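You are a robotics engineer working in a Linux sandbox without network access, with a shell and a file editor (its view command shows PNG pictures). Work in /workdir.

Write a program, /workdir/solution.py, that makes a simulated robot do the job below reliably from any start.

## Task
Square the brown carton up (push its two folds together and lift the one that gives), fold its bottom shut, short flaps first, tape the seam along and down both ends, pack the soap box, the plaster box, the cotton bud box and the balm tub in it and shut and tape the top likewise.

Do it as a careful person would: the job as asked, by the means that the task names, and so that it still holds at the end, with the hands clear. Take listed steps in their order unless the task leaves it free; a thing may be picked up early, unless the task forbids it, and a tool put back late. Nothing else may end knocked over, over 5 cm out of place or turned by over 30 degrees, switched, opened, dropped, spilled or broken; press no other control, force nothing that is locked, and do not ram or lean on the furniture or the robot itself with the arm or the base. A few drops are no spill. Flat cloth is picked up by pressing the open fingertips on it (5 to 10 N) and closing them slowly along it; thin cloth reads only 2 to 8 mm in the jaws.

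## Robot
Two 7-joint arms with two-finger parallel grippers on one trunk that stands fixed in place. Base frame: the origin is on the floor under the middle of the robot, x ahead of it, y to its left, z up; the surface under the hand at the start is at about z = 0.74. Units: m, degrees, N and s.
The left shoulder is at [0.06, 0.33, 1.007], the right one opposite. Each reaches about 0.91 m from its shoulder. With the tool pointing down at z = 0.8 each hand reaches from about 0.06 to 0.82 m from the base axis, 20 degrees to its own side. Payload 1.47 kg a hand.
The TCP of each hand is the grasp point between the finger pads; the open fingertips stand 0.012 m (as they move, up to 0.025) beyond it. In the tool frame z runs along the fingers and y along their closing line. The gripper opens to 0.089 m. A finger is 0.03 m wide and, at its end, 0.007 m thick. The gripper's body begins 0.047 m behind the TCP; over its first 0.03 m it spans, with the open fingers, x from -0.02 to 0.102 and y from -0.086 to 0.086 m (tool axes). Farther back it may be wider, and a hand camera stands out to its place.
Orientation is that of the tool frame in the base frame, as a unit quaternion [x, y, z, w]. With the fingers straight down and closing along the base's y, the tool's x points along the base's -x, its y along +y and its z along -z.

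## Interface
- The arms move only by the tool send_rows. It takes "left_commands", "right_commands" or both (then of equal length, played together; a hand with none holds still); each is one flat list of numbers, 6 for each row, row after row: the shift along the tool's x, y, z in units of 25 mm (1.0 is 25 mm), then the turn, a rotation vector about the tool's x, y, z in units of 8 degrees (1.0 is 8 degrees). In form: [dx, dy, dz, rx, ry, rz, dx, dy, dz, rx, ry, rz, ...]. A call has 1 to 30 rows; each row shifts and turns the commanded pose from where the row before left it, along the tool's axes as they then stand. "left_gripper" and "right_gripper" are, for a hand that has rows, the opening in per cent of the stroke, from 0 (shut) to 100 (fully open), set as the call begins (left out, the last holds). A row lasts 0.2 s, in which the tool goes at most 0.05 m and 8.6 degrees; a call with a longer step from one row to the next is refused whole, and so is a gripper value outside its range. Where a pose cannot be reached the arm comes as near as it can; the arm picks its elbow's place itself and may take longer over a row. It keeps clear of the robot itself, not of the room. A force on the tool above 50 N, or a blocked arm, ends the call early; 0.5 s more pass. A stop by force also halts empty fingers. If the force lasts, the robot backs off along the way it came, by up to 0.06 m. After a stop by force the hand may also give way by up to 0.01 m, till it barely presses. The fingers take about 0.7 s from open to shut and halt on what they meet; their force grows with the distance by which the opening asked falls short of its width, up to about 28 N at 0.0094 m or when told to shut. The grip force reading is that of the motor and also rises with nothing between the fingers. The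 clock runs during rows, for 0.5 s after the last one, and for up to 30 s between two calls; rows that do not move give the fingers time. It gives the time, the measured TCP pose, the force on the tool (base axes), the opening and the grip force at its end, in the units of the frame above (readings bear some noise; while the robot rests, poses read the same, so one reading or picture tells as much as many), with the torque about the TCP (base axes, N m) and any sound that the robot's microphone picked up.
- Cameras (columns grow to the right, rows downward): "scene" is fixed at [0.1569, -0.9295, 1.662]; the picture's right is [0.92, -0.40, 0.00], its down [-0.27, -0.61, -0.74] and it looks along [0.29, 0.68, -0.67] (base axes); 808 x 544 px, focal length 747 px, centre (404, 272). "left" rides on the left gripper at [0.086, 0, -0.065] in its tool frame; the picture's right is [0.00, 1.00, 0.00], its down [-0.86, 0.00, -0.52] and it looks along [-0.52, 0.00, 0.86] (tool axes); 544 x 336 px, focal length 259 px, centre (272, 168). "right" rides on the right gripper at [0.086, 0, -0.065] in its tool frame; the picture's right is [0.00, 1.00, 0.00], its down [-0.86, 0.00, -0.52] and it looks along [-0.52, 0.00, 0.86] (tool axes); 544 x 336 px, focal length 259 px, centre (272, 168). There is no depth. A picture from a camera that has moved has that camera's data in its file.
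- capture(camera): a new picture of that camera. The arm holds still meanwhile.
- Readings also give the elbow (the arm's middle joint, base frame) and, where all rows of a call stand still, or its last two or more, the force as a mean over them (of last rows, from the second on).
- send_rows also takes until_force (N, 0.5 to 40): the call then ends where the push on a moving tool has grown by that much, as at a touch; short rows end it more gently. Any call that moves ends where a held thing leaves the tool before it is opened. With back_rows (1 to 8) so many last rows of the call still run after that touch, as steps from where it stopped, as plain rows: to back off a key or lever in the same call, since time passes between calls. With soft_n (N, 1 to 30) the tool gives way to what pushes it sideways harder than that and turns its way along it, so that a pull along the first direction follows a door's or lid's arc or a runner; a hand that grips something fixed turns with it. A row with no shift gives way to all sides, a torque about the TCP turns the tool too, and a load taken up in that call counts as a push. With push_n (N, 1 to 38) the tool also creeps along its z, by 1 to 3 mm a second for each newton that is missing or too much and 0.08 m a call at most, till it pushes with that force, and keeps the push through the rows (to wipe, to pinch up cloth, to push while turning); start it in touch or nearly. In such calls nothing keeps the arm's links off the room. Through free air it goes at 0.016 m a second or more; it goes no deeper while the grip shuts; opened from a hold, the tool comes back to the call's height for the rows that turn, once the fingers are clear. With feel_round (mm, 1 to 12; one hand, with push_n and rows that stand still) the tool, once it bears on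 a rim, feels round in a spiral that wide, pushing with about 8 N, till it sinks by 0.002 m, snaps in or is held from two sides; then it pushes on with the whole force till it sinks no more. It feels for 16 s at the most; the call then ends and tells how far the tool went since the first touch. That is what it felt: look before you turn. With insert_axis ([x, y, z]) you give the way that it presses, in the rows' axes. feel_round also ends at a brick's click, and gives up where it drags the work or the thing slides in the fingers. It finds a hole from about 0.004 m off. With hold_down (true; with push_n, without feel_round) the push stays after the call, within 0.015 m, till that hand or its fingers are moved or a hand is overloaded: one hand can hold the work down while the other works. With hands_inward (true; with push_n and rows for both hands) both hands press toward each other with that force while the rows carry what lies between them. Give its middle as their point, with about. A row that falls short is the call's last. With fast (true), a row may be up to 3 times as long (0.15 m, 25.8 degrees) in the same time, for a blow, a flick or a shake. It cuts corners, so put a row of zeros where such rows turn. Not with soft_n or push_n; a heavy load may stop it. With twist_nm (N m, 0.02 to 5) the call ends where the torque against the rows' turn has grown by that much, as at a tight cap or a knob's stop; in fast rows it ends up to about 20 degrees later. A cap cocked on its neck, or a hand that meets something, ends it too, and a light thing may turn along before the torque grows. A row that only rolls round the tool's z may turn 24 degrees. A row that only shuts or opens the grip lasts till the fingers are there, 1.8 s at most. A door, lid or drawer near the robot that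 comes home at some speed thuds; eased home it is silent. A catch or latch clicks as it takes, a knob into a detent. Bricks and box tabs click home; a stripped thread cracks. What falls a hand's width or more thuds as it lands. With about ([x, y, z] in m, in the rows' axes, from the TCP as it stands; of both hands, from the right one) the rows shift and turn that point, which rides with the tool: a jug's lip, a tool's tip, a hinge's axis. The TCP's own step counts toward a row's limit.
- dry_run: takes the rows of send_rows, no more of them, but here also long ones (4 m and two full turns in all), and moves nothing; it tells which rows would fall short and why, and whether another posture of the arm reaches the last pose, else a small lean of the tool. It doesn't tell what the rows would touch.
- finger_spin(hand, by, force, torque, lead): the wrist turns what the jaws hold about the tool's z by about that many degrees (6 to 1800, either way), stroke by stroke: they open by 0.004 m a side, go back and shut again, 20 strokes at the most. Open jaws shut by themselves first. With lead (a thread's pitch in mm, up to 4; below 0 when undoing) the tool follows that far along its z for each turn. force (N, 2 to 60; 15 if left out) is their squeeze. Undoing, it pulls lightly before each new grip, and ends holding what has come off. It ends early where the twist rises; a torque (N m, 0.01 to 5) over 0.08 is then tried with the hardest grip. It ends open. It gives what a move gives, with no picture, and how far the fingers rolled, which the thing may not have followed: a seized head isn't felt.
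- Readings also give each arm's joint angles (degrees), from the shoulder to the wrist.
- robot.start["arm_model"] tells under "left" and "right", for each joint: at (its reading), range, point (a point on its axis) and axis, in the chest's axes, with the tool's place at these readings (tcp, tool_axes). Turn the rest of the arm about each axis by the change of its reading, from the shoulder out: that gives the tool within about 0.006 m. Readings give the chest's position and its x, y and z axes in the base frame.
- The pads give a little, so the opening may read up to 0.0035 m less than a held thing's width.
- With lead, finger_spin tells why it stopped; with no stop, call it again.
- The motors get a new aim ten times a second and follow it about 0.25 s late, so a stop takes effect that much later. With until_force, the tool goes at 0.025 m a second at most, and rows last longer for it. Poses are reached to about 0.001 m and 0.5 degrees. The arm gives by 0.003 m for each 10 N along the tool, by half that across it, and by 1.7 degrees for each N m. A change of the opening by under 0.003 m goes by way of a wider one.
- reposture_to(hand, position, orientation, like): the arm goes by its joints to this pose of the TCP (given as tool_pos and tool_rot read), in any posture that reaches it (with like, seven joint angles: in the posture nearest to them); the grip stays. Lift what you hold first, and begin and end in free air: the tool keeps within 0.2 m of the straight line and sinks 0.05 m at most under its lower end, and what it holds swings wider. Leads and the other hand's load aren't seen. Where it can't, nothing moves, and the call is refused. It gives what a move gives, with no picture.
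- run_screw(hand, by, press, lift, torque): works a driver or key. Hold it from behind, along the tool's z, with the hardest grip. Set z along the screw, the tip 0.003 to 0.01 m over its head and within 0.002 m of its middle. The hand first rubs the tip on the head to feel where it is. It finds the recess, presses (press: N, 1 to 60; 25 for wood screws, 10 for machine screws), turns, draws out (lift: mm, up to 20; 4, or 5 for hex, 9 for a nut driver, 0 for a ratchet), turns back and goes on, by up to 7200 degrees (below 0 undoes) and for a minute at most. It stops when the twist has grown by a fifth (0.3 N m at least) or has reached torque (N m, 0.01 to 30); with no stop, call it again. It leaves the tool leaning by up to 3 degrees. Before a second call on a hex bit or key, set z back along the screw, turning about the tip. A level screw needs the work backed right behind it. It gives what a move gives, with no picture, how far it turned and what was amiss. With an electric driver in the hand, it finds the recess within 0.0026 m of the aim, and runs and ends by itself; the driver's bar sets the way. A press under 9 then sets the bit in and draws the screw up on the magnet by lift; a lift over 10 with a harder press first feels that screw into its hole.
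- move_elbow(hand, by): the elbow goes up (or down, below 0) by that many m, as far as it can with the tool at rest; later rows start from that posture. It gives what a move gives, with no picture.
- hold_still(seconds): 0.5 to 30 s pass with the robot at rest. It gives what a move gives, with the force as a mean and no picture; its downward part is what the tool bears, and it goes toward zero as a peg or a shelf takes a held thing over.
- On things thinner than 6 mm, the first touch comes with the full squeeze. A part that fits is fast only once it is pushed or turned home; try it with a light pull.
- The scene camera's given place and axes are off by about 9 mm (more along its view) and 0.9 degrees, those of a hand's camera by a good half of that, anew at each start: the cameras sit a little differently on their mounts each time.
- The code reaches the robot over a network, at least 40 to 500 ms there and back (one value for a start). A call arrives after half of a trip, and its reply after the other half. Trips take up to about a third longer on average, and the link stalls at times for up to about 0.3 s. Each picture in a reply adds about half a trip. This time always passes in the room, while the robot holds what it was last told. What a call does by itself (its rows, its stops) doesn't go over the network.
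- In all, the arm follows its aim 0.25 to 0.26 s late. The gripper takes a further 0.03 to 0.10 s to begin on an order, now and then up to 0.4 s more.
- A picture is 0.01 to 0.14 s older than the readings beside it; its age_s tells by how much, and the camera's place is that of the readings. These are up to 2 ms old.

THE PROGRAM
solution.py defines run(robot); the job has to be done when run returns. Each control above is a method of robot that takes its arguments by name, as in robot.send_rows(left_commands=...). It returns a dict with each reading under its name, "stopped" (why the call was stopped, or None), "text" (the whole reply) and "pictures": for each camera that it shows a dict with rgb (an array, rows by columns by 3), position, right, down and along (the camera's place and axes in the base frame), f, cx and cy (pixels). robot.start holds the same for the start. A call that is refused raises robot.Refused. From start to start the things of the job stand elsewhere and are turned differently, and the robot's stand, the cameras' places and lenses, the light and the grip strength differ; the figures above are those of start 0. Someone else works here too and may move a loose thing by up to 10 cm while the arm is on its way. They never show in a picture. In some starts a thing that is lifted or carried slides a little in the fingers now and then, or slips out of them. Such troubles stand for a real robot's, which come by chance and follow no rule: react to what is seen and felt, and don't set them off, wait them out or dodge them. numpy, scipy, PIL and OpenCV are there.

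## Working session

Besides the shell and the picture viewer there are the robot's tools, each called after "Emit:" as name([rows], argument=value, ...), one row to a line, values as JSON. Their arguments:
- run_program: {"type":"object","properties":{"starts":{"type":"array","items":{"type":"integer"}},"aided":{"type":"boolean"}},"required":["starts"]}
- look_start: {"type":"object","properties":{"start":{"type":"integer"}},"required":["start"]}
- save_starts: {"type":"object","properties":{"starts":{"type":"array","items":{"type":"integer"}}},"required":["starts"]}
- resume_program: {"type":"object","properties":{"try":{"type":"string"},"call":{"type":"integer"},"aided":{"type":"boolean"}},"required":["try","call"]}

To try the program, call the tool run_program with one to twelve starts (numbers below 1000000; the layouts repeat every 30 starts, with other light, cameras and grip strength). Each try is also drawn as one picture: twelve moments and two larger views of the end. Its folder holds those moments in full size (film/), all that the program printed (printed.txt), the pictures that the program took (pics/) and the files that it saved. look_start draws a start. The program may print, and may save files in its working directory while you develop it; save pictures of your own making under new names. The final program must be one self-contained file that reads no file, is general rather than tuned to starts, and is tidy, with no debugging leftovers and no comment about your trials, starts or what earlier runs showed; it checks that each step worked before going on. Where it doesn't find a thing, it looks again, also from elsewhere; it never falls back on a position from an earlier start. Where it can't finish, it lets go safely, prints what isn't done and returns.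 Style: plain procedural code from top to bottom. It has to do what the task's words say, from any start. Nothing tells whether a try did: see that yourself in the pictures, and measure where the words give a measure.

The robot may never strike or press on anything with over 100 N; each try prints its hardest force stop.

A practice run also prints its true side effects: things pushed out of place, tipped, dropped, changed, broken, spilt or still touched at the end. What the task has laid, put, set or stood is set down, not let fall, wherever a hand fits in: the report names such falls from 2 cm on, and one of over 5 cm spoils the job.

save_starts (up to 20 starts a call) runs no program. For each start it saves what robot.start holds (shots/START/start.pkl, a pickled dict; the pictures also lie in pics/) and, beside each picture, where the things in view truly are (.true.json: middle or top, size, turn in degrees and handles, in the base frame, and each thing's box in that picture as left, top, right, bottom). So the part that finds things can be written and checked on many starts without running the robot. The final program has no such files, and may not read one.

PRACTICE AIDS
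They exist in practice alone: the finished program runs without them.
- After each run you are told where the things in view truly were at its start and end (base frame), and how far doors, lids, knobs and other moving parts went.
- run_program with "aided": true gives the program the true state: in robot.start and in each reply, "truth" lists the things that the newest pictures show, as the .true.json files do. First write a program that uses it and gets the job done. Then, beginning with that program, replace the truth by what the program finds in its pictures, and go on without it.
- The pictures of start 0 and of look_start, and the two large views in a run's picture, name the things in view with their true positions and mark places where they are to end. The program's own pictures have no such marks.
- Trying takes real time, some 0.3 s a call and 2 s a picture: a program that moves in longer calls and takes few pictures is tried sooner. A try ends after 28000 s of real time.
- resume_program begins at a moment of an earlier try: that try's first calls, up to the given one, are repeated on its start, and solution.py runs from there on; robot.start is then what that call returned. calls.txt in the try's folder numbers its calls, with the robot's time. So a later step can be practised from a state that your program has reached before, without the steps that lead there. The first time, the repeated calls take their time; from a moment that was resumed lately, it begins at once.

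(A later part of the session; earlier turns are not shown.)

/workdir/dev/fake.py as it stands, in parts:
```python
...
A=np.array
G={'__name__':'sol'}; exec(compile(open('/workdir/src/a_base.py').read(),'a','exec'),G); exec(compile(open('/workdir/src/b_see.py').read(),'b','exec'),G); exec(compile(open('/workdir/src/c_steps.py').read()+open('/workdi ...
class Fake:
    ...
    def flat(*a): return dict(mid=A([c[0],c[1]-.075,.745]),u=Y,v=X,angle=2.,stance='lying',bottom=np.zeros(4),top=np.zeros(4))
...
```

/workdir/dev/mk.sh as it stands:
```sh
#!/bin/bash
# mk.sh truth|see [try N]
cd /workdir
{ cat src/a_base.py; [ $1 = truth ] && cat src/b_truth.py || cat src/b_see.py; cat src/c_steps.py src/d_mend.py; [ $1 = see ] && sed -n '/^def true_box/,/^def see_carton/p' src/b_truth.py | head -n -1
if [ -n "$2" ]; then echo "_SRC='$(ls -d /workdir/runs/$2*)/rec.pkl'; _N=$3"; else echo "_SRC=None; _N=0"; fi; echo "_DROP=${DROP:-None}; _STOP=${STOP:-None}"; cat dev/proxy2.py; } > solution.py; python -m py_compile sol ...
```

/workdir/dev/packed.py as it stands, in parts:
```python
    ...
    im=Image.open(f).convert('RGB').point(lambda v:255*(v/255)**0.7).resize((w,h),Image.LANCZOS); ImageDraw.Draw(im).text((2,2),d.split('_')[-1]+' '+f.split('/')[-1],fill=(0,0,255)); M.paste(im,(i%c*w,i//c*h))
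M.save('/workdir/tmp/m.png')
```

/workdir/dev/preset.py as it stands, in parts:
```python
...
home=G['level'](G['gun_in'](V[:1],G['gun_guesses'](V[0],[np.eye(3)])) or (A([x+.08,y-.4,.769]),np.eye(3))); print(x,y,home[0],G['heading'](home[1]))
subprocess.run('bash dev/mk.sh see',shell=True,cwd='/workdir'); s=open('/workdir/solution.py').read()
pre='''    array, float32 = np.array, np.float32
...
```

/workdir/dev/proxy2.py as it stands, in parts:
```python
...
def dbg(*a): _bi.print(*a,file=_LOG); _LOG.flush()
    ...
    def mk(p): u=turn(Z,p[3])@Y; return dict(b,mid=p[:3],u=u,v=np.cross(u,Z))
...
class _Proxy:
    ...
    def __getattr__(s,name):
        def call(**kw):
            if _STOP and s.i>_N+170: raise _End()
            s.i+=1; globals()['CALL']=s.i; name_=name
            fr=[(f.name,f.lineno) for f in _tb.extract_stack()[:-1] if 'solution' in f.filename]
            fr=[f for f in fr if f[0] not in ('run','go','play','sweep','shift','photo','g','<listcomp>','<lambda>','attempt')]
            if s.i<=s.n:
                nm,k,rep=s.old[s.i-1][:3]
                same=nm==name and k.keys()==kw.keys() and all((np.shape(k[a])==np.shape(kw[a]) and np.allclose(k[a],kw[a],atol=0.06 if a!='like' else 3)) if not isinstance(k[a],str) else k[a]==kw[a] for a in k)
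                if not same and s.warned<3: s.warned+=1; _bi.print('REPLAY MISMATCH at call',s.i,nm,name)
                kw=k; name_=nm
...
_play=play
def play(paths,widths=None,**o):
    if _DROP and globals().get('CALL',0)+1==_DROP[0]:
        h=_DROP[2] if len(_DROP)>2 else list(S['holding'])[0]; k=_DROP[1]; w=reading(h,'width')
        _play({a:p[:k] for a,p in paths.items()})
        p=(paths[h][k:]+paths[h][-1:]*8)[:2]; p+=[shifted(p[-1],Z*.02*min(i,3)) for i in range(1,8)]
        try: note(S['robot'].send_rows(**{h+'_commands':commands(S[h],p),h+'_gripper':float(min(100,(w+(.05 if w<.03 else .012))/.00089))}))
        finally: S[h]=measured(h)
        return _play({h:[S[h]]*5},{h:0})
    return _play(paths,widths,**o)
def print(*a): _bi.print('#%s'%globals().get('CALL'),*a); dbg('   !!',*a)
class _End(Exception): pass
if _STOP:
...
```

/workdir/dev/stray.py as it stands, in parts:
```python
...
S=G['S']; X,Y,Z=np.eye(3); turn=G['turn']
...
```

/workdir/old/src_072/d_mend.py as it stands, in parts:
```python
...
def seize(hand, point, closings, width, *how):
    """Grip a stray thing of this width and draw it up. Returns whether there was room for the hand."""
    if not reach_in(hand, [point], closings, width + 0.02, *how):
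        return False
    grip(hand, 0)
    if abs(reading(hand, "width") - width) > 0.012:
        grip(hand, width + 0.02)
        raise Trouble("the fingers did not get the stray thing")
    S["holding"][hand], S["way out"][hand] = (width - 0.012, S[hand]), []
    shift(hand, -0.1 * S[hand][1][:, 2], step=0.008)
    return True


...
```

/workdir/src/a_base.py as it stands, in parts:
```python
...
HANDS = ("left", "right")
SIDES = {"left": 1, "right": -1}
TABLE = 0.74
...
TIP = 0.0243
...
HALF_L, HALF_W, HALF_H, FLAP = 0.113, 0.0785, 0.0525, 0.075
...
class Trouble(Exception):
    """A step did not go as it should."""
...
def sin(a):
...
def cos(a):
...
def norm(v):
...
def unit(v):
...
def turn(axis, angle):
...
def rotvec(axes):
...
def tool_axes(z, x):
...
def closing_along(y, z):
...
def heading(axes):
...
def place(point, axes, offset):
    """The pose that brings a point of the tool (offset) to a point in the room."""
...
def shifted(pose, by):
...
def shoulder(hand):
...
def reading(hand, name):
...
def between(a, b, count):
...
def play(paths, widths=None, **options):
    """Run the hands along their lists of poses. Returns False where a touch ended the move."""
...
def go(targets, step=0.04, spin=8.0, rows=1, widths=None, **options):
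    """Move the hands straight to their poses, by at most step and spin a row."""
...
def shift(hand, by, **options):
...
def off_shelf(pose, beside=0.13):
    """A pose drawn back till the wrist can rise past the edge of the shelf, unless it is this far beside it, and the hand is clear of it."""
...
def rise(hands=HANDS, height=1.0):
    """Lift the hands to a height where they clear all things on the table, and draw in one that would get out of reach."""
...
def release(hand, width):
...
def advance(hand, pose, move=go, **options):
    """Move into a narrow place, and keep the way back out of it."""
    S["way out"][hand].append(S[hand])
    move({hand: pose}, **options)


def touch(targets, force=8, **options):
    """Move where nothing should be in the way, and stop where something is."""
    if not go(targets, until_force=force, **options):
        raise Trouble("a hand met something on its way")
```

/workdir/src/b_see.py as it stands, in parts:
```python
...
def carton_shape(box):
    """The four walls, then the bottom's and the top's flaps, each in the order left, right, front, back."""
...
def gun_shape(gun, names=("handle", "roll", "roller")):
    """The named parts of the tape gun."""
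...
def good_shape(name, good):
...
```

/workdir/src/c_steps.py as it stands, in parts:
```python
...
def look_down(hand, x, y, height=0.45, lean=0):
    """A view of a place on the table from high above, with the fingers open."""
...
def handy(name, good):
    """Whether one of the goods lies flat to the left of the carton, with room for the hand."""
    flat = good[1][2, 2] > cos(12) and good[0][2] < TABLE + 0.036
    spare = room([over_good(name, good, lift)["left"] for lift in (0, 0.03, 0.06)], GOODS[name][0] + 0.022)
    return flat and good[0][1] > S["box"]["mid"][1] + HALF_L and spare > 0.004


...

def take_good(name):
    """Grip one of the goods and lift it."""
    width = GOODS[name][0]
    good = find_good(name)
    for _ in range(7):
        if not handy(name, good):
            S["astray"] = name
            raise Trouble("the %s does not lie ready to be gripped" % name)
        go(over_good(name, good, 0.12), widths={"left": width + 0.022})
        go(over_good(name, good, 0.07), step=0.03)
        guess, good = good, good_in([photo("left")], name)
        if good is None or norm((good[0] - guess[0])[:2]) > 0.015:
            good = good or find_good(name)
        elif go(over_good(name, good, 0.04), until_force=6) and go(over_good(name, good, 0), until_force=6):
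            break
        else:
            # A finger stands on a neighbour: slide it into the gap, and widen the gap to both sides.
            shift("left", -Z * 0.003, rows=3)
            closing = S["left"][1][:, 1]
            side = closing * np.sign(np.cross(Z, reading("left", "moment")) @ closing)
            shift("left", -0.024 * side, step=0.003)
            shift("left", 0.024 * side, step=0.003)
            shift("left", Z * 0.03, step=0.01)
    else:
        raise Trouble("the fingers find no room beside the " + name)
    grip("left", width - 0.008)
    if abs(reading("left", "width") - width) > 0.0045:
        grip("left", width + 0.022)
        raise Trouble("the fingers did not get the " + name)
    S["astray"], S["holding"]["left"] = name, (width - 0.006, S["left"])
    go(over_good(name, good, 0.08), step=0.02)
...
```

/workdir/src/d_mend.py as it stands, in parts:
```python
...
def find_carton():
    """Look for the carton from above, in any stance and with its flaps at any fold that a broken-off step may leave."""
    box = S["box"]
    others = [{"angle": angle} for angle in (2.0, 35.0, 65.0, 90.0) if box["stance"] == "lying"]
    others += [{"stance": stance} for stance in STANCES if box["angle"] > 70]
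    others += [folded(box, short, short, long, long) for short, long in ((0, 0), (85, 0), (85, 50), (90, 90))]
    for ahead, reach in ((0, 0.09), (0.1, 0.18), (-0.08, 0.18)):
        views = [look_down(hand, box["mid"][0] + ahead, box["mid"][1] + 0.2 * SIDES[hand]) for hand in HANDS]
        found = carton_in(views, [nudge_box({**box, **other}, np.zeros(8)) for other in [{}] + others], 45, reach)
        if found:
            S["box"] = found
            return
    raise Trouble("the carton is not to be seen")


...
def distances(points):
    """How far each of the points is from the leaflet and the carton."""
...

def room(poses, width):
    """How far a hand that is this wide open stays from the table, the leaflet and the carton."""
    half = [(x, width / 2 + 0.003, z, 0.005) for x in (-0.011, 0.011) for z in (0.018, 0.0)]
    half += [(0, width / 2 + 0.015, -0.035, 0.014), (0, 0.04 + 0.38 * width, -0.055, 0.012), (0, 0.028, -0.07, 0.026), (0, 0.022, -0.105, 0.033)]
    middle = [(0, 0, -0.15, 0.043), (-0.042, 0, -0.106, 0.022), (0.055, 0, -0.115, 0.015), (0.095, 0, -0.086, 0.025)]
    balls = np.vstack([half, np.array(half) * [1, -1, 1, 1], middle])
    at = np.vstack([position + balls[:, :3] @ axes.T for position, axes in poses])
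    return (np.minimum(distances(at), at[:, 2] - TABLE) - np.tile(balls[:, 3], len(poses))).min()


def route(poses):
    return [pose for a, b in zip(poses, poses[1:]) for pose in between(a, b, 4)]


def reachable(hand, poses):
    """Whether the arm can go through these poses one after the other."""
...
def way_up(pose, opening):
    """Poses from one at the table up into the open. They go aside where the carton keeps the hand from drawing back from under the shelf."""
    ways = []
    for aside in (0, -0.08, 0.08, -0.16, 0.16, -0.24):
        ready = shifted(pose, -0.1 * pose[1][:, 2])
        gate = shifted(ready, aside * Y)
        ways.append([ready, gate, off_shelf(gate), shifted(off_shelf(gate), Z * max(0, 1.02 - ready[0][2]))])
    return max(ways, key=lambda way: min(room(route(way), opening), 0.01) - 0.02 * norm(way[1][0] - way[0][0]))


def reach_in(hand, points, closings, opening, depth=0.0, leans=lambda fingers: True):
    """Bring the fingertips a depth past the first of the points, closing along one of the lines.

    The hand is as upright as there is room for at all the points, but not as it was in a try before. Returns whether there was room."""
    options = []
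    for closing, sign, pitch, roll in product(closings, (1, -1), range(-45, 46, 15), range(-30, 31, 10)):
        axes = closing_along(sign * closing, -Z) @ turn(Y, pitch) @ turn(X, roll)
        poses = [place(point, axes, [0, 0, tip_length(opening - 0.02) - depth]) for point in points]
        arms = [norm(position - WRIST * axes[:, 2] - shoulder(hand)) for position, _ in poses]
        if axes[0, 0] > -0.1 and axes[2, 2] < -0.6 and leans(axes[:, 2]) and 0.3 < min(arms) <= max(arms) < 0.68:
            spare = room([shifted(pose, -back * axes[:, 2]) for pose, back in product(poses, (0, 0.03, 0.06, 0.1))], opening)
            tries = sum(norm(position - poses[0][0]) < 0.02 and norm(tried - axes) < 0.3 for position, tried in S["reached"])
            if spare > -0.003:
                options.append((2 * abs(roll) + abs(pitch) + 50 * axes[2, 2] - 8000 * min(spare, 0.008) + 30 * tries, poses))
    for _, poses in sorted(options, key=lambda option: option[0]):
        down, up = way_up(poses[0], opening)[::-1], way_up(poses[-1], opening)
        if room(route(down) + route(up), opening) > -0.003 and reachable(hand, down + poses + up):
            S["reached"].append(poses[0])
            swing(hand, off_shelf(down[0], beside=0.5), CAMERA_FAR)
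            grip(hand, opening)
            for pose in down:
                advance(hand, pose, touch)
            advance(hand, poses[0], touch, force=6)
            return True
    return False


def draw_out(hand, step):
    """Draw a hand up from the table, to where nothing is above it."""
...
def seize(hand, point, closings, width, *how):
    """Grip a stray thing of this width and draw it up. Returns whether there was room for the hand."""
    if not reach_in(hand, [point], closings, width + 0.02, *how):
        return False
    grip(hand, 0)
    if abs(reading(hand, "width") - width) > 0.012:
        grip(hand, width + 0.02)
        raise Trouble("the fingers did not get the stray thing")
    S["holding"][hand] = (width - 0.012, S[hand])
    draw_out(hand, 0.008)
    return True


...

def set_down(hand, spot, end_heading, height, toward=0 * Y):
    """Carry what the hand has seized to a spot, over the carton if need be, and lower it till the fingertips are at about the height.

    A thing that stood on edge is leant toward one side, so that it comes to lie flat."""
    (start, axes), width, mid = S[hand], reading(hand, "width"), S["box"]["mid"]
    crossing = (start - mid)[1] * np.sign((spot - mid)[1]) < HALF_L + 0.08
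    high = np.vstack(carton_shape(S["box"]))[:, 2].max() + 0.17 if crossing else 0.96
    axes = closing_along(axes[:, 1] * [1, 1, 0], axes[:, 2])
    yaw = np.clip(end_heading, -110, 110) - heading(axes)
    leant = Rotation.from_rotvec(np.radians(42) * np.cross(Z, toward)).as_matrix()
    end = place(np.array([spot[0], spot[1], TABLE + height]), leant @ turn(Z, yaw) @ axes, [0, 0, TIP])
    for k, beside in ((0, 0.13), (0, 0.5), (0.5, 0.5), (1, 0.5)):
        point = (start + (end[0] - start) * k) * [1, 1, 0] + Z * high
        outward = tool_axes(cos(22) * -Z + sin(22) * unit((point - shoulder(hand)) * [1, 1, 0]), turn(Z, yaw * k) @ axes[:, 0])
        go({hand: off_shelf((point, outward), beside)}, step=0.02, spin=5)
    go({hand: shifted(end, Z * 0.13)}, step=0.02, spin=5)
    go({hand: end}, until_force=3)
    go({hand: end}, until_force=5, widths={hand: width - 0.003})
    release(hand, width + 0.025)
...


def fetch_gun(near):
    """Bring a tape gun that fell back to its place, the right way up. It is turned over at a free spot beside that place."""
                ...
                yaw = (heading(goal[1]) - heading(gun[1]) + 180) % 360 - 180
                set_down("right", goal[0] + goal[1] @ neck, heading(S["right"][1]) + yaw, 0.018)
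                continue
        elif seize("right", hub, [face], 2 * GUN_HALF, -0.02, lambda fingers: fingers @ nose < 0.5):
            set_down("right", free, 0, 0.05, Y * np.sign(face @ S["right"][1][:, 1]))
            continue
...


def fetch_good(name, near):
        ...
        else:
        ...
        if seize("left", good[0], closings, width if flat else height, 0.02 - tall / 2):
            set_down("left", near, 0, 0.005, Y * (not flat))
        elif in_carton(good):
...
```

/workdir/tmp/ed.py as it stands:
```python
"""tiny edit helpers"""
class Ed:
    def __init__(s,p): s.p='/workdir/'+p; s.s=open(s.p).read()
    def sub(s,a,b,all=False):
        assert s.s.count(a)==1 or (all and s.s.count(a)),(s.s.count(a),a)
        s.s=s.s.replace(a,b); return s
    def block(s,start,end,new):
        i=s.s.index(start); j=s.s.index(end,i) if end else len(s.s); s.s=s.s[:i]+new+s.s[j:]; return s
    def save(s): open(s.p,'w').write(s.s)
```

```bash
cd /workdir && cat > tmp/e1.py <<'P'
import sys; sys.path.insert(0,'/workdir/tmp')
from ed import Ed
c=Ed('src/c_steps.py')
c.sub('''            # A finger stands on a neighbour: slide it into the gap, and widen the gap to both sides.
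            shift("left", -Z * 0.003, rows=3)
            closing = S["left"][1][:, 1]
            side = closing * np.sign(np.cross(Z, reading("left", "moment")) @ closing)
            shift("left", -0.024 * side, step=0.003)
            shift("left", 0.024 * side, step=0.003)
''','''            make_room("left")
''')
c.sub('''def take_good(name):''','''def make_room(hand):
    """Slide a finger that stands on a neighbour into the gap, and widen the gap to both sides."""
    shift(hand, -Z * 0.003, rows=3)
    closing = unit(S[hand][1][:, 1] * [1, 1, 0])
    side = closing * np.sign(np.cross(Z, reading(hand, "moment")) @ closing)
    shift(hand, -0.024 * side, step=0.003)
    shift(hand, 0.024 * side, step=0.003)


def take_good(name):''')
c.sub('''GOODS[name][0] + 0.022)
    return flat and good[0][1] > S["box"]["mid"][1] + HALF_L and spare > 0.004''','''GOODS[name][0] + 0.022)
    return flat and good[0][1] > S["box"]["mid"][1] + HALF_L and spare.min() > 0.004''')
c.save()
d=Ed('src/d_mend.py')
d.sub('''    for ahead, reach in ((0, 0.09), (0.1, 0.18), (-0.08, 0.18)):
        views = [look_down(hand, box["mid"][0] + ahead, box["mid"][1] + 0.2 * SIDES[hand]) for hand in HANDS]
''','''    # The hand that is farther over on the other's side makes way first.
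    hands = sorted(HANDS, key=lambda hand: SIDES[hand] * S[hand][0][1])
    for ahead, reach in ((0, 0.09), (0.1, 0.18), (-0.08, 0.18)):
        views = [look_down(hand, box["mid"][0] + ahead, box["mid"][1] + 0.2 * SIDES[hand]) for hand in hands]
''')
d.sub('''def room(poses, width):
    """How far a hand that is this wide open stays from the table, the leaflet and the carton."""''','''def room(poses, width, carried=()):
    """How far a hand that is this wide open, with the points that it carries, is from the table, the leaflet and the carton at each pose."""''')
d.sub('''[1, -1, 1, 1], middle])''','''[1, -1, 1, 1], middle] + [(*point, 0) for point in carried])''')
d.sub('''    return (np.minimum(distances(at), at[:, 2] - TABLE) - np.tile(balls[:, 3], len(poses))).min()''','''    return (np.minimum(distances(at), at[:, 2] - TABLE).reshape(len(poses), -1) - balls[:, 3]).min(1)''')
d.sub('''    return [pose for a, b in zip(poses, poses[1:]) for pose in between(a, b, 4)]''','''    """Poses a short step apart on the way through these."""
    return [pose for a, b in zip(poses, poses[1:]) for pose in between(a, b, int(1 + 50 * norm(b[0] - a[0]) + 10 * norm(rotvec(a[1].T @ b[1]))))]''')
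d.sub('''min(room(route(way), opening), 0.01)''','''min(room(route(way), opening).min(), 0.01)''')
d.sub('''product(poses, (0, 0.03, 0.06, 0.1))], opening)''','''product(poses, (0, 0.03, 0.06, 0.1))], opening).min()''')
d.sub('''room(route(down) + route(up), opening) > -0.003''','''room(route(down) + route(up), opening).min() > -0.003''')
d.sub('''            advance(hand, poses[0], touch, force=6)
            return True
''','''            S["way out"][hand].append(S[hand])
            if not go({hand: poses[0]}, until_force=6):
                if not opening or norm(S[hand][0] - poses[0][0]) > 0.03:
                    raise Trouble("a hand met something on its way")
                make_room(hand)
                go({hand: poses[0]}, until_force=6)
            return True
''')
d.sub('''"""Grip a stray thing of this width and draw it up. Returns''','''"""Grip a stray thing of this width. Returns''')
d.sub('''    S["holding"][hand] = (width - 0.012, S[hand])
    draw_out(hand, 0.008)
''','''    S["holding"][hand], S["way out"][hand] = (width - 0.012, S[hand]), []
''')
d.block('def set_down(','def fetch_gun(','''def carry_low(hand, parts, end):
    """Carry a seized thing just above the table to over an end pose, behind the carton if need be. Returns whether there was room."""
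    (start, axes), first, last = S[hand], shifted(S[hand], Z * 0.05), shifted(end, Z * 0.05)
    carried, ways = (np.vstack(parts) - start) @ axes, [[first, last]]
    for x, yaw in product(S["box"]["mid"][0] + np.arange(0, 0.27, 0.02), range(-90, 91, 30)):
        ways.append([first, *[(np.array([x, y, first[0][2]]), turn(Z, yaw) @ axes) for y in (start[1], end[0][1])], last])
    for way in sorted(ways, key=lambda way: len(route(way))):
        gaps = room([first] + route(way), reading(hand, "width"), carried)
        # A gap that is narrow at first has to widen on the way.
        if all(gaps > np.minimum(gaps[0] - 0.003 + 0.002 * np.arange(len(gaps)), 0.012)) and reachable(hand, way):
            go({hand: first}, step=0.008)
            play({hand: route(way)})
            return True
    return False


def carry_high(hand, end, yaw):
    """Draw a seized thing up, and carry it to over an end pose with a turn by yaw, over the carton if need be."""
    draw_out(hand, 0.008)
    (start, axes), mid = S[hand], S["box"]["mid"]
    crossing = (start - mid)[1] * np.sign((end[0] - mid)[1]) < HALF_L + 0.08
    high = np.vstack(carton_shape(S["box"]))[:, 2].max() + 0.17 if crossing else 0.96
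    for k, beside in ((0, 0.13), (0, 0.5), (0.5, 0.5), (1, 0.5)):
        point = (start + (end[0] - start) * k) * [1, 1, 0] + Z * high
        outward = tool_axes(cos(22) * -Z + sin(22) * unit((point - shoulder(hand)) * [1, 1, 0]), turn(Z, yaw * k) @ levelled(axes)[:, 0])
        go({hand: off_shelf((point, outward), beside)}, step=0.02, spin=5)
    go({hand: shifted(end, Z * 0.13)}, step=0.02, spin=5)


def levelled(axes):
    return closing_along(axes[:, 1] * [1, 1, 0], axes[:, 2])


def set_down(hand, parts, spot, end_heading, height, toward=0 * Y):
    """Carry what the hand has seized to a spot, and lower it till the fingertips are at about the height.

    A thing that stood on edge is leant toward one side, so that it comes to lie flat."""
    axes, width = levelled(S[hand][1]), reading(hand, "width")
    yaw = np.clip(end_heading, -110, 110) - heading(axes)
    leant = Rotation.from_rotvec(np.radians(42) * np.cross(Z, toward)).as_matrix()
    end = place(np.array([spot[0], spot[1], TABLE + height]), leant @ turn(Z, yaw) @ axes, [0, 0, TIP])
    if not carry_low(hand, parts, end):
        carry_high(hand, end, yaw)
    go({hand: end}, until_force=3)
    go({hand: end}, until_force=5, widths={hand: width - 0.003})
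    release(hand, width + 0.025)
    shift(hand, -0.08 * end[1][:, 2], step=0.01)
    rise(height=1.06)


''')
d.sub('set_down("right", goal[0]','set_down("right", gun_shape(gun), goal[0]').sub('set_down("right", free, 0','set_down("right", gun_shape(gun), free, 0').sub('set_down("left", near','set_down("left", good_shape(name, good), near')
d.save()
P
python tmp/e1.py && grep -n "room(" src/*.py | cut -c1-170 && (timeout 250 python dev/stray.py gun 1 16 > tmp/s1.txt 2>&1 & timeout 250 python dev/stray.py good 2 14 > tmp/s2.txt 2>&1; wait; cat tmp/s1.txt tmp/s2.txt)
```

```text
src/c_steps.py:520:    spare = room([over_good(name, good, lift)["left"] for lift in (0, 0.03, 0.06)], GOODS[name][0] + 0.022)
src/c_steps.py:529:def make_room(hand):
src/c_steps.py:554:            make_room("left")
src/d_mend.py:107:def room(poses, width, carried=()):
src/d_mend.py:140:    return max(ways, key=lambda way: min(room(route(way), opening).min(), 0.01) - 0.02 * norm(way[1][0] - way[0][0]))
src/d_mend.py:153:            spare = room([shifted(pose, -back * axes[:, 2]) for pose, back in product(poses, (0, 0.03, 0.06, 0.1))], opening).min()
src/d_mend.py:159:        if room(route(down) + route(up), opening).min() > -0.003 and reachable(hand, down + poses + up):
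src/d_mend.py:169:                make_room(hand)
src/d_mend.py:219:        gaps = room([first] + route(way), reading(hand, "width"), carried)
c0.42,-0.01 up tape down at 0.23,-0.39 y4: seize |  (1s)
c0.57,-0.01 bo tape rolldown at 0.21,0.17 y91: seize | fetch_gun:909 bo:rcarton=0 fetch_gun:926 bo:rcarton=7 (2s)
c0.42,0.04 bo tape down at 0.19,0.23 y-97: seize | fetch_gun:909 bo:rcarton=0 fetch_gun:923 bo:rcarton=0 (1s)
c0.47,-0.01 up tape rollup at 0.22,0.02 y-41: seize |  (1s)
c0.52,-0.01 bo tape up at 0.16,-0.30 y84: seize | fetch_gun:909 bo:rcarton=0 (1s)
c0.57,-0.01 bo tape down at 0.19,-0.22 y-132: seize | fetch_gun:909 bo:rcarton=0 (1s)
c0.47,-0.01 up tape up at 0.17,-0.29 y41: seize |  (1s)
c0.37,-0.01 up tape up at 0.07,0.21 y139: seize |  (2s)
c0.57,-0.01 bo tape up at 0.09,-0.33 y-86: seize | fetch_gun:909 bo:rcarton=0 (1s)
c0.47,-0.06 up tape up at 0.18,-0.25 y-24: seize |  (1s)
c0.57,-0.01 bo tape down at 0.12,-0.31 y-113: seize | fetch_gun:909 bo:rcarton=0 (1s)
c0.52,0.04 bo tape up at 0.00,-0.29 y-119: seize | fetch_gun:909 bo:rcarton=0 (1s)
c0.42,0.04 bo tape up at -0.01,-0.18 y-28: shove | fetch_gun:909 bo:rcarton=0 fetch_gun:928 bo:rcarton=2 (1s)
c0.37,-0.06 bo tape rolldown at 0.04,-0.41 y-31: seize | fetch_gun:909 bo:rcarton=0,rshelf=-14 (1s)
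c0.37,0.04 up tape up at -0.03,0.23 y-112: seize | fetch_gun:909 up:rsing=43 fetch_gun:923 up:rsing=44 (2s)
c0.52,0.04 bo tape up at 0.14,-0.39 y80: seize | fetch_gun:909 bo:rcarton=0 (1s)
c0.57,-0.06 up plas flat at 0.08,0.15 y-73: seize | fetch_good:952 up:lcarton=0 (1s)
c0.57,0.04 up soap flat at 0.05,0.21 y-39: handy |  (0s)
c0.47,-0.01 up cott edge at 0.16,0.05 y-34: seize |  (1s)
c0.47,-0.01 up plas flat at 0.19,0.11 y143: seize |  (1s)
c0.47,-0.01 up cott end at 0.13,0.10 y43: seize |  (1s)
c0.37,-0.06 up cott flat at -0.08,0.24 y-176: handy |  (0s)
c0.57,0.04 up soap edge at 0.17,0.20 y-16: seize |  (1s)
c0.42,-0.01 up balm end at 0.08,0.24 y-34: seize |  (1s)
c0.47,-0.01 up plas end at -0.06,0.24 y-12: seize |  (1s)
c0.37,0.04 up soap edge at 0.19,0.15 y-39: seize |  (1s)
c0.42,-0.06 up plas edge at 0.19,-0.05 y-28: seize |  (1s)
c0.52,-0.06 up cott end at -0.02,0.15 y104: seize | fetch_good:952 up:lcarton=-27 fetch_good:953 up:lcarton=-12 (1s)
c0.52,-0.01 up soap flat at 0.05,0.21 y72: handy |  (0s)
c0.42,-0.01 up balm flat at 0.02,0.15 y67: seize |  (1s)
```

```bash
cd /workdir && cat dev/fake.py | head -60
```

```text
# fake.py cx cy [thr]: run the steps on a kinematic stand-in, print reach and clearance trouble
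import sys,traceback; sys.path.insert(0,'/workdir/dev')
import kin as K, numpy as np
from scipy.spatial.transform import Rotation as Rot
A=np.array
G={'__name__':'sol'}; exec(compile(open('/workdir/src/a_base.py').read(),'a','exec'),G); exec(compile(open('/workdir/src/b_see.py').read(),'b','exec'),G); exec(compile(open('/workdir/src/c_steps.py').read()+open('/workdir/src/d_mend.py').read(),'c','exec'),G)
class Fake:
    class Refused(Exception): pass
    def __init__(s,c,thr):
        s.start=dict(K._d); s.q={h:A(K._d[h+'_joint angles']) for h in ('left','right')}; s.w={h:.089 for h in s.q}
        s.cmd={h:(A(K._d[h+'_tool_pos']),Rot.from_quat(K._d[h+'_tool_rot']).as_matrix()) for h in s.q}
        s.obs={k:v for k,v in K.room(c).items() if k in('cab','basket','shelf','leaflet','stand')}; s.thr=thr; s.bad={}; s.t=0; s.calls=0
    def where(s):
        fr=[f for f in traceback.extract_stack() if f.filename=='c' and f.name not in('run','<lambda>','shut_and_tape','attempt')]
        return '>'.join('%s:%d'%(f.name,f.lineno) for f in fr[:1])+' '+G['S'].get('box',{}).get('stance','')[:2]
    def check(s,hands):
        m={}
        for h in hands:
            for n,d in K.clear(h,s.q[h],s.w[h],s.obs).items(): m[h[0]+n]=d*1000-s.thr
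            mg=K.margin([s.q[h]]); m[h[0]+'J%d'%(mg.argmin()+1)]=mg.min()-6
            m[h[0]+'sing']=K.smin(h,s.q[h])*1000-45
        m['arms']=K.between(s.q['left'],s.q['right'],s.w['left'],s.w['right'])*1000-s.thr
        for n,d in m.items():
            if d<0: b=s.bad.setdefault(s.where(),{}); b[n]=min(b.get(n,99),int(d+(6 if 'J' in n else 45 if 'sing' in n else s.thr)))
    def reply(s,text=''):
        r={'stopped':None,'text':text}; s.calls+=1
        for h,side in (('left',1),('right',-1)):
            r.update({h+'_tool_pos':s.cmd[h][0],h+'_tool_rot':Rot.from_matrix(s.cmd[h][1]).as_quat(),h+'_joint angles':s.q[h],h+'_moment':np.zeros(3),
                      h+'_width':max(s.w[h],.022) if h=='right' else s.w[h]+.006,h+'_contact_force':A([0,12*side,12.])})
        return r
    def send_rows(s,**kw):
        hands=[h for h in s.q if h+'_commands' in kw]; rows={h:np.reshape(kw[h+'_commands'],(-1,6)) for h in hands}
        for h in hands:
            if h+'_gripper' in kw: s.w[h]=kw[h+'_gripper']*.00089
            assert len(rows[h])<=30 and np.linalg.norm(rows[h][:,:3],axis=1).max()<=2 and np.linalg.norm(rows[h][:,3:],axis=1).max()<=1.07,s.where()
        n=len(rows[hands[0]]); s.t+=.2*n+.5
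        for i in range(n):
            for h in hands:
                p,R=s.cmd[h]; r=rows[h][i]; s.cmd[h]=(p+R@r[:3]*.025,R@Rot.from_rotvec(np.radians(r[3:]*8)).as_matrix())
                s.q[h]=K.track(h,s.q[h],[s.cmd[h]],1)[-1]
                e=np.linalg.norm(K.fk(h,s.q[h])[0]-s.cmd[h][0])
                if e>.004: s.bad.setdefault(s.where(),{})[h[0]+'REACH']=int(e*1000)
            if i%2 or i==n-1: s.check(hands)
        return s.reply()
    def reposture_to(s,hand,position,orientation,like):
        s.cmd[hand]=(A(position),Rot.from_quat(orientation).as_matrix()); q0=s.q[hand]; q1=K.ik(hand,s.cmd[hand],like)[0]; s.t+=3
        for k in np.linspace(0,1,7)[1:]:
            s.q[hand]=q0+(q1-q0)*k; s.check([hand])
            z=K.hand_sph(K.fk(hand,s.q[hand]),s.w[hand]); z=(z[:,2]-z[:,3]).min()
            if z<.9: b=s.bad.setdefault(s.where(),{}); b[hand[0]+'lowswing']=min(b.get(hand[0]+'lowswing',9999),int(z*1000))
        return s.reply()
    def hold_still(s,seconds): s.t+=seconds; return s.reply()
def setup(c,goods=None,gun=(.06,-.41,5)):
    S=G['S']; X,Y,Z=np.eye(3); turn=G['turn']
    def see_carton(hands=None,*a,**k): S['views']=[0]; return S['box']
    def flat(*a): return dict(mid=A([c[0],c[1]-.075,.745]),u=Y,v=X,angle=2.,stance='lying',bottom=np.zeros(4),top=np.zeros(4))
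    def see_held(*a,**k):
        tau=99; Gm=np.column_stack([[K.cd(tau),0,K.sd(tau)],[0,-1,0],[K.sd(tau),0,-K.cd(tau)]]); S['held']=(A([0,0,.0245])-Gm@G['GUN_GRIP'],Gm); return True
    def good_in(view,name,floor=.746,tilts=None):
        if tilts: return None
```

```bash
cd /workdir && python - <<'P'
import sys; sys.path.insert(0,'/workdir/tmp')
from ed import Ed
p=Ed('dev/proxy2.py')
p.sub("if _STOP and s.i>_N+170: raise _End()","if _STOP and s.i>_N+(330 if _RDROP else 170): raise _End()")
p.sub('''def play(paths,widths=None,**o):
    if _DROP and''','''_RS={}
def play(paths,widths=None,**o):
    global _DROP
    if _RDROP and 'done' not in _RS:
        fr=[f.name for f in _tb.extract_stack()]
        if _RDROP[0] in fr and S['holding']:
            if 'k' not in _RS:
                rng=np.random.default_rng(int(S['robot'].start['pictures']['scene']['rgb'].sum())+len(str(_RDROP))); _RS.update(k=rng.choice(_RDROP[1]),f=rng.uniform(.1,.9),n=0); dbg('   RDROP',_RS)
            if _RS['n']==_RS['k']: _DROP=(CALL+1,max(1,int(_RS['f']*len(next(iter(paths.values())))))); _RS['done']=1
            _RS['n']+=1
    if _DROP and''')
p.save()
m=Ed('dev/mk.sh').sub('_STOP=${STOP:-None}"','_STOP=${STOP:-None}; _RDROP=${RDROP:-None}"').save()
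P
RDROP="('bring_gun',[0,1,1,2,2,2,3,3,4])" STOP="'fetch_gun'" bash dev/mk.sh see; grep -n "_RDROP=" solution.py
```

```text
1710:_DROP=None; _STOP='fetch_gun'; _RDROP=('bring_gun',[0,1,1,2,2,2,3,3,4])
```

Emit:
run_program(starts=[29,19,7,8,11,12,14,17,20,23,26,0], aided=true)

```text
start 29: the program ran to its end; ended at 402 s after 184 calls; force stops 0; side effects: none; picture: runs/078_start29/film.png
truly, at the start (base frame, m): brown carton middle [0.521, -0.005, 0.742], turned -90.0 degrees; soap box middle [0.573, 0.305, 0.761], turned 82.0 degrees; brown carton inside top [0.476, -0.005, 0.818], turned -90.0 degrees; plaster box middle [0.585, 0.394, 0.759], turned 82.0 degrees; cotton bud box middle [0.452, 0.322, 0.763], turned 82.0 degrees; balm tub middle [0.464, 0.411, 0.762], turned 82.0 degrees; brown carton left bottom flap middle [0.436, 0.03, 0.748], turned to 0.0 degrees (shut 90.0, open 0.0); brown carton front bottom flap middle [0.432, -0.005, 0.742], turned to 0.0 degrees (shut 90.0, open 0.0); brown carton left wall middle [0.521, 0.03, 0.748], turned to 2.0 degrees (shut 90.0, open 0.0); brown carton back bottom flap middle [0.432, -0.155, 0.751], turned to 0.0 degrees (shut 90.0, open 0.0); brown carton back wall middle [0.521, -0.155, 0.751], turned to 178.0 degrees (shut 90.0, open 0.0); brown carton left top flap middle [0.606, 0.03, 0.748], turned to 0.0 degrees (shut 90.0, open 0.0); brown carton front top flap middle [0.61, -0.005, 0.742], turned to 0.0 degrees (shut 90.0, open 0.0); brown carton back top flap middle [0.61, -0.155, 0.751], turned to 0.0 degrees (shut 90.0, open 0.0); goods board middle [0.517, 0.358, 0.744], turned 82.0 degrees; leaflet middle [0.85, -0.054, 0.873], turned -74.0 degrees
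truly, at the end (base frame, m): brown carton middle [0.368, -0.125, 0.866], turned -93.0 degrees; soap box middle [0.573, 0.305, 0.761], turned 82.0 degrees; brown carton inside top [0.445, -0.129, 0.911], turned -93.0 degrees; plaster box middle [0.585, 0.394, 0.759], turned 82.0 degrees; cotton bud box middle [0.452, 0.322, 0.763], turned 82.0 degrees; balm tub middle [0.464, 0.411, 0.762], turned 82.0 degrees; brown carton right bottom flap middle [0.442, -0.206, 0.914], turned to 88.8 degrees (shut 90.0, open 0.0); brown carton right wall middle [0.439, -0.244, 0.866], turned to 87.5 degrees (shut 90.0, open 0.0); brown carton back bottom flap middle [0.491, -0.138, 0.94], turned to 53.2 degrees (shut 90.0, open 0.0); red tape gun middle [0.549, -0.417, 0.769], turned 14.0 degrees; brown carton front bottom flap middle [0.399, -0.127, 0.94], turned to 53.2 degrees (shut 90.0, open 0.0); goods board middle [0.517, 0.358, 0.744], turned 82.0 degrees; brown carton right top flap middle [0.438, -0.244, 0.782], turned to 0.0 degrees (shut 90.0, open 0.0); brown carton back wall middle [0.521, -0.14, 0.866], turned to 92.5 degrees (shut 90.0, open 0.0); brown carton left bottom flap middle [0.447, -0.059, 0.914], turned to 88.8 degrees (shut 90.0, open 0.0); brown carton back top flap middle [0.52, -0.14, 0.778], turned to 1.4 degrees (shut 90.0, open 0.0)
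truly, parts that move: brown carton left bottom flap turns from 90 (shut) to 0 (open) degrees: 0 at the start, 0 to 141.2 on the way, 88.8 at the end; brown carton front bottom flap turns from 90 (shut) to 0 (open) degrees: 0 at the start, 0 to 90.3 on the way, 53.2 at the end; brown carton left wall turns from 90 (shut) to 0 (open) degrees: 2 at the start, 2 to 135 on the way, 87.5 at the end; brown carton back bottom flap turns from 90 (shut) to 0 (open) degrees: 0 at the start, 0 to 90.3 on the way, 53.2 at the end; brown carton back wall turns from 90 (shut) to 0 (open) degrees: 178 at the start, 45 to 178 on the way, 92.5 at the end; brown carton left top flap turns from 90 (shut) to 0 (open) degrees: 0 at the start, 0 to 0 on the way, -0 at the end; brown carton front top flap turns from 90 (shut) to 0 (open) degrees: 0 at the start, -1.9 to 0.5 on the way, 0.5 at the end; brown carton back top flap turns from 90 (shut) to 0 (open) degrees: 0 at the start, 0 to 4.3 on the way, 1.4 at the end
#112 Trouble: a thing slipped out of the right hand
stopped early
calls 184

start 19: the program ran to its end; ended at 507 s after 221 calls; force stops 0; side effects: none; picture: runs/078_start19/film.png
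truly, at the start (base frame, m): brown carton middle [0.421, -0.055, 0.742], turned -90.0 degrees; soap box middle [0.374, 0.255, 0.761], turned -90.0 degrees; brown carton inside top [0.376, -0.055, 0.818], turned -90.0 degrees; plaster box middle [0.374, 0.165, 0.759], turned -90.0 degrees; cotton bud box middle [0.496, 0.255, 0.763], turned -90.0 degrees; balm tub middle [0.496, 0.165, 0.762], turned -90.0 degrees; brown carton back wall middle [0.421, -0.205, 0.751], turned to 178.0 degrees (shut 90.0, open 0.0); brown carton back top flap middle [0.51, -0.205, 0.751], turned to 0.0 degrees (shut 90.0, open 0.0); brown carton left wall middle [0.421, -0.02, 0.748], turned to 2.0 degrees (shut 90.0, open 0.0); brown carton front top flap middle [0.51, -0.055, 0.742], turned to 0.0 degrees (shut 90.0, open 0.0); brown carton left top flap middle [0.506, -0.02, 0.748], turned to 0.0 degrees (shut 90.0, open 0.0); brown carton right wall middle [0.421, -0.24, 0.744], turned to 2.0 degrees (shut 90.0, open 0.0); brown carton back bottom flap middle [0.332, -0.205, 0.751], turned to 0.0 degrees (shut 90.0, open 0.0); brown carton right top flap middle [0.506, -0.24, 0.744], turned to -0.0 degrees (shut 90.0, open 0.0); brown carton front bottom flap middle [0.332, -0.055, 0.742], turned to 0.0 degrees (shut 90.0, open 0.0); brown carton left bottom flap middle [0.336, -0.02, 0.748], turned to 0.0 degrees (shut 90.0, open 0.0)
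truly, at the end (base frame, m): brown carton middle [0.336, -0.122, 0.866], turned -94.0 degrees; soap box middle [0.374, 0.255, 0.761], turned -90.0 degrees; brown carton inside top [0.413, -0.128, 0.911], turned -94.0 degrees; plaster box middle [0.374, 0.165, 0.759], turned -90.0 degrees; cotton bud box middle [0.496, 0.255, 0.763], turned -90.0 degrees; balm tub middle [0.496, 0.165, 0.762], turned -90.0 degrees; red tape gun middle [0.435, -0.456, 0.769], turned 1.0 degrees; brown carton right wall middle [0.404, -0.242, 0.866], turned to 87.4 degrees (shut 90.0, open 0.0); brown carton right bottom flap middle [0.408, -0.205, 0.914], turned to 89.1 degrees (shut 90.0, open 0.0); goods board middle [0.436, 0.21, 0.744], turned -90.0 degrees; brown carton right top flap middle [0.404, -0.242, 0.782], turned to 0.0 degrees (shut 90.0, open 0.0); brown carton back bottom flap middle [0.458, -0.138, 0.94], turned to 53.2 degrees (shut 90.0, open 0.0); brown carton front bottom flap middle [0.367, -0.124, 0.94], turned to 53.2 degrees (shut 90.0, open 0.0)
truly, parts that move: brown carton back wall turns from 90 (shut) to 0 (open) degrees: 178 at the start, 45 to 178 on the way, 92.6 at the end; brown carton back top flap turns from 90 (shut) to 0 (open) degrees: 0 at the start, 0 to 5.5 on the way, 1.4 at the end; brown carton left wall turns from 90 (shut) to 0 (open) degrees: 2 at the start, 2 to 135 on the way, 87.4 at the end; brown carton front top flap turns from 90 (shut) to 0 (open) degrees: 0 at the start, -2.6 to 0.6 on the way, -0 at the end; brown carton left top flap turns from 90 (shut) to 0 (open) degrees: 0 at the start, 0 to 0 on the way, -0 at the end; brown carton right wall turns from 90 (shut) to 0 (open) degrees: 2 at the start, 2 to 135 on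 the way, 87.4 at the end; brown carton back bottom flap turns from 90 (shut) to 0 (open) degrees: 0 at the start, 0 to 90.3 on the way, 53.2 at the end; brown carton right top flap turns from 90 (shut) to 0 (open) degrees: -0 at the start, -0 to -0 on the way, 0 at the end
#116 Trouble: a thing slipped out of the right hand
stopped early
calls 221

start 7: the program ran to its end; ended at 627 s after 238 calls; force stops 0; side effects: none; picture: runs/078_start7/film.png
truly, at the start (base frame, m): brown carton middle [0.521, -0.055, 0.742], turned -90.0 degrees; soap box middle [0.474, 0.255, 0.761], turned -90.0 degrees; brown carton inside top [0.476, -0.055, 0.818], turned -90.0 degrees; plaster box middle [0.474, 0.165, 0.759], turned -90.0 degrees; cotton bud box middle [0.596, 0.255, 0.763], turned -90.0 degrees; balm tub middle [0.596, 0.165, 0.762], turned -90.0 degrees; goods board middle [0.536, 0.21, 0.744], turned -90.0 degrees; brown carton front bottom flap middle [0.432, -0.055, 0.742], turned to 0.0 degrees (shut 90.0, open 0.0); brown carton back bottom flap middle [0.432, -0.205, 0.751], turned to 0.0 degrees (shut 90.0, open 0.0); brown carton left bottom flap middle [0.436, -0.02, 0.748], turned to 0.0 degrees (shut 90.0, open 0.0); brown carton back wall middle [0.521, -0.205, 0.751], turned to 178.0 degrees (shut 90.0, open 0.0); brown carton left wall middle [0.521, -0.02, 0.748], turned to 2.0 degrees (shut 90.0, open 0.0); brown carton right bottom flap middle [0.436, -0.24, 0.744], turned to -0.0 degrees (shut 90.0, open 0.0); brown carton right wall middle [0.521, -0.24, 0.744], turned to 2.0 degrees (shut 90.0, open 0.0); brown carton left top flap middle [0.606, -0.02, 0.748], turned to 0.0 degrees (shut 90.0, open 0.0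); brown carton front top flap middle [0.61, -0.055, 0.742], turned to 0.0 degrees (shut 90.0, open 0.0)
truly, at the end (base frame, m): brown carton middle [0.306, -0.115, 0.864], turned -103.0 degrees; soap box middle [0.474, 0.255, 0.761], turned -90.0 degrees; plaster box middle [0.474, 0.165, 0.759], turned -90.0 degrees; cotton bud box middle [0.596, 0.255, 0.763], turned -90.0 degrees; balm tub middle [0.596, 0.165, 0.762], turned -90.0 degrees; brown carton back bottom flap middle [0.421, -0.15, 0.942], turned to 52.9 degrees (shut 90.0, open 0.0); brown carton back wall middle [0.454, -0.155, 0.869], turned to 92.6 degrees (shut 90.0, open 0.0); brown carton left bottom flap middle [0.393, -0.064, 0.916], turned to 88.8 degrees (shut 90.0, open 0.0); leaflet middle [0.897, -0.131, 0.873], turned -91.0 degrees; brown carton left wall middle [0.405, -0.026, 0.869], turned to 87.4 degrees (shut 90.0, open 0.0); brown carton right bottom flap middle [0.363, -0.209, 0.912], turned to 88.8 degrees (shut 90.0, open 0.0); brown carton back top flap middle [0.457, -0.154, 0.78], turned to 1.0 degrees (shut 90.0, open 0.0); brown carton front bottom flap middle [0.332, -0.123, 0.938], turned to 52.9 degrees (shut 90.0, open 0.0); brown carton left top flap middle [0.408, -0.025, 0.784], turned to -0.0 degrees (shut 90.0, open 0.0); brown carton right wall middle [0.356, -0.245, 0.863], turned to 87.4 degrees (shut 90.0, open 0.0); goods board middle [0.536, 0.21, 0.744], turned -90.0 degrees
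truly, parts that move: brown carton front bottom flap turns from 90 (shut) to 0 (open) degrees: 0 at the start, 0 to 90.3 on the way, 52.9 at the end; brown carton back bottom flap turns from 90 (shut) to 0 (open) degrees: 0 at the start, 0 to 90.3 on the way, 52.9 at the end; brown carton left bottom flap turns from 90 (shut) to 0 (open) degrees: 0 at the start, 0 to 141.9 on the way, 88.8 at the end; brown carton back wall turns from 90 (shut) to 0 (open) degrees: 178 at the start, 45 to 178 on the way, 92.6 at the end; brown carton left wall turns from 90 (shut) to 0 (open) degrees: 2 at the start, 2 to 135 on the way, 87.4 at the end; brown carton right bottom flap turns from 90 (shut) to 0 (open) degrees: -0 at the start, -0 to 142.5 on the way, 88.8 at the end; brown carton right wall turns from 90 (shut) to 0 (open) degrees: 2 at the start, 2 to 135 on the way, 87.4 at the end; brown carton left top flap turns from 90 (shut) to 0 (open) degrees: 0 at the start, 0 to 0 on the way, -0 at the end
#116 Trouble: a thing slipped out of the right hand
#147 Trouble: the fingers did not get the stray thing
stopped early
calls 238

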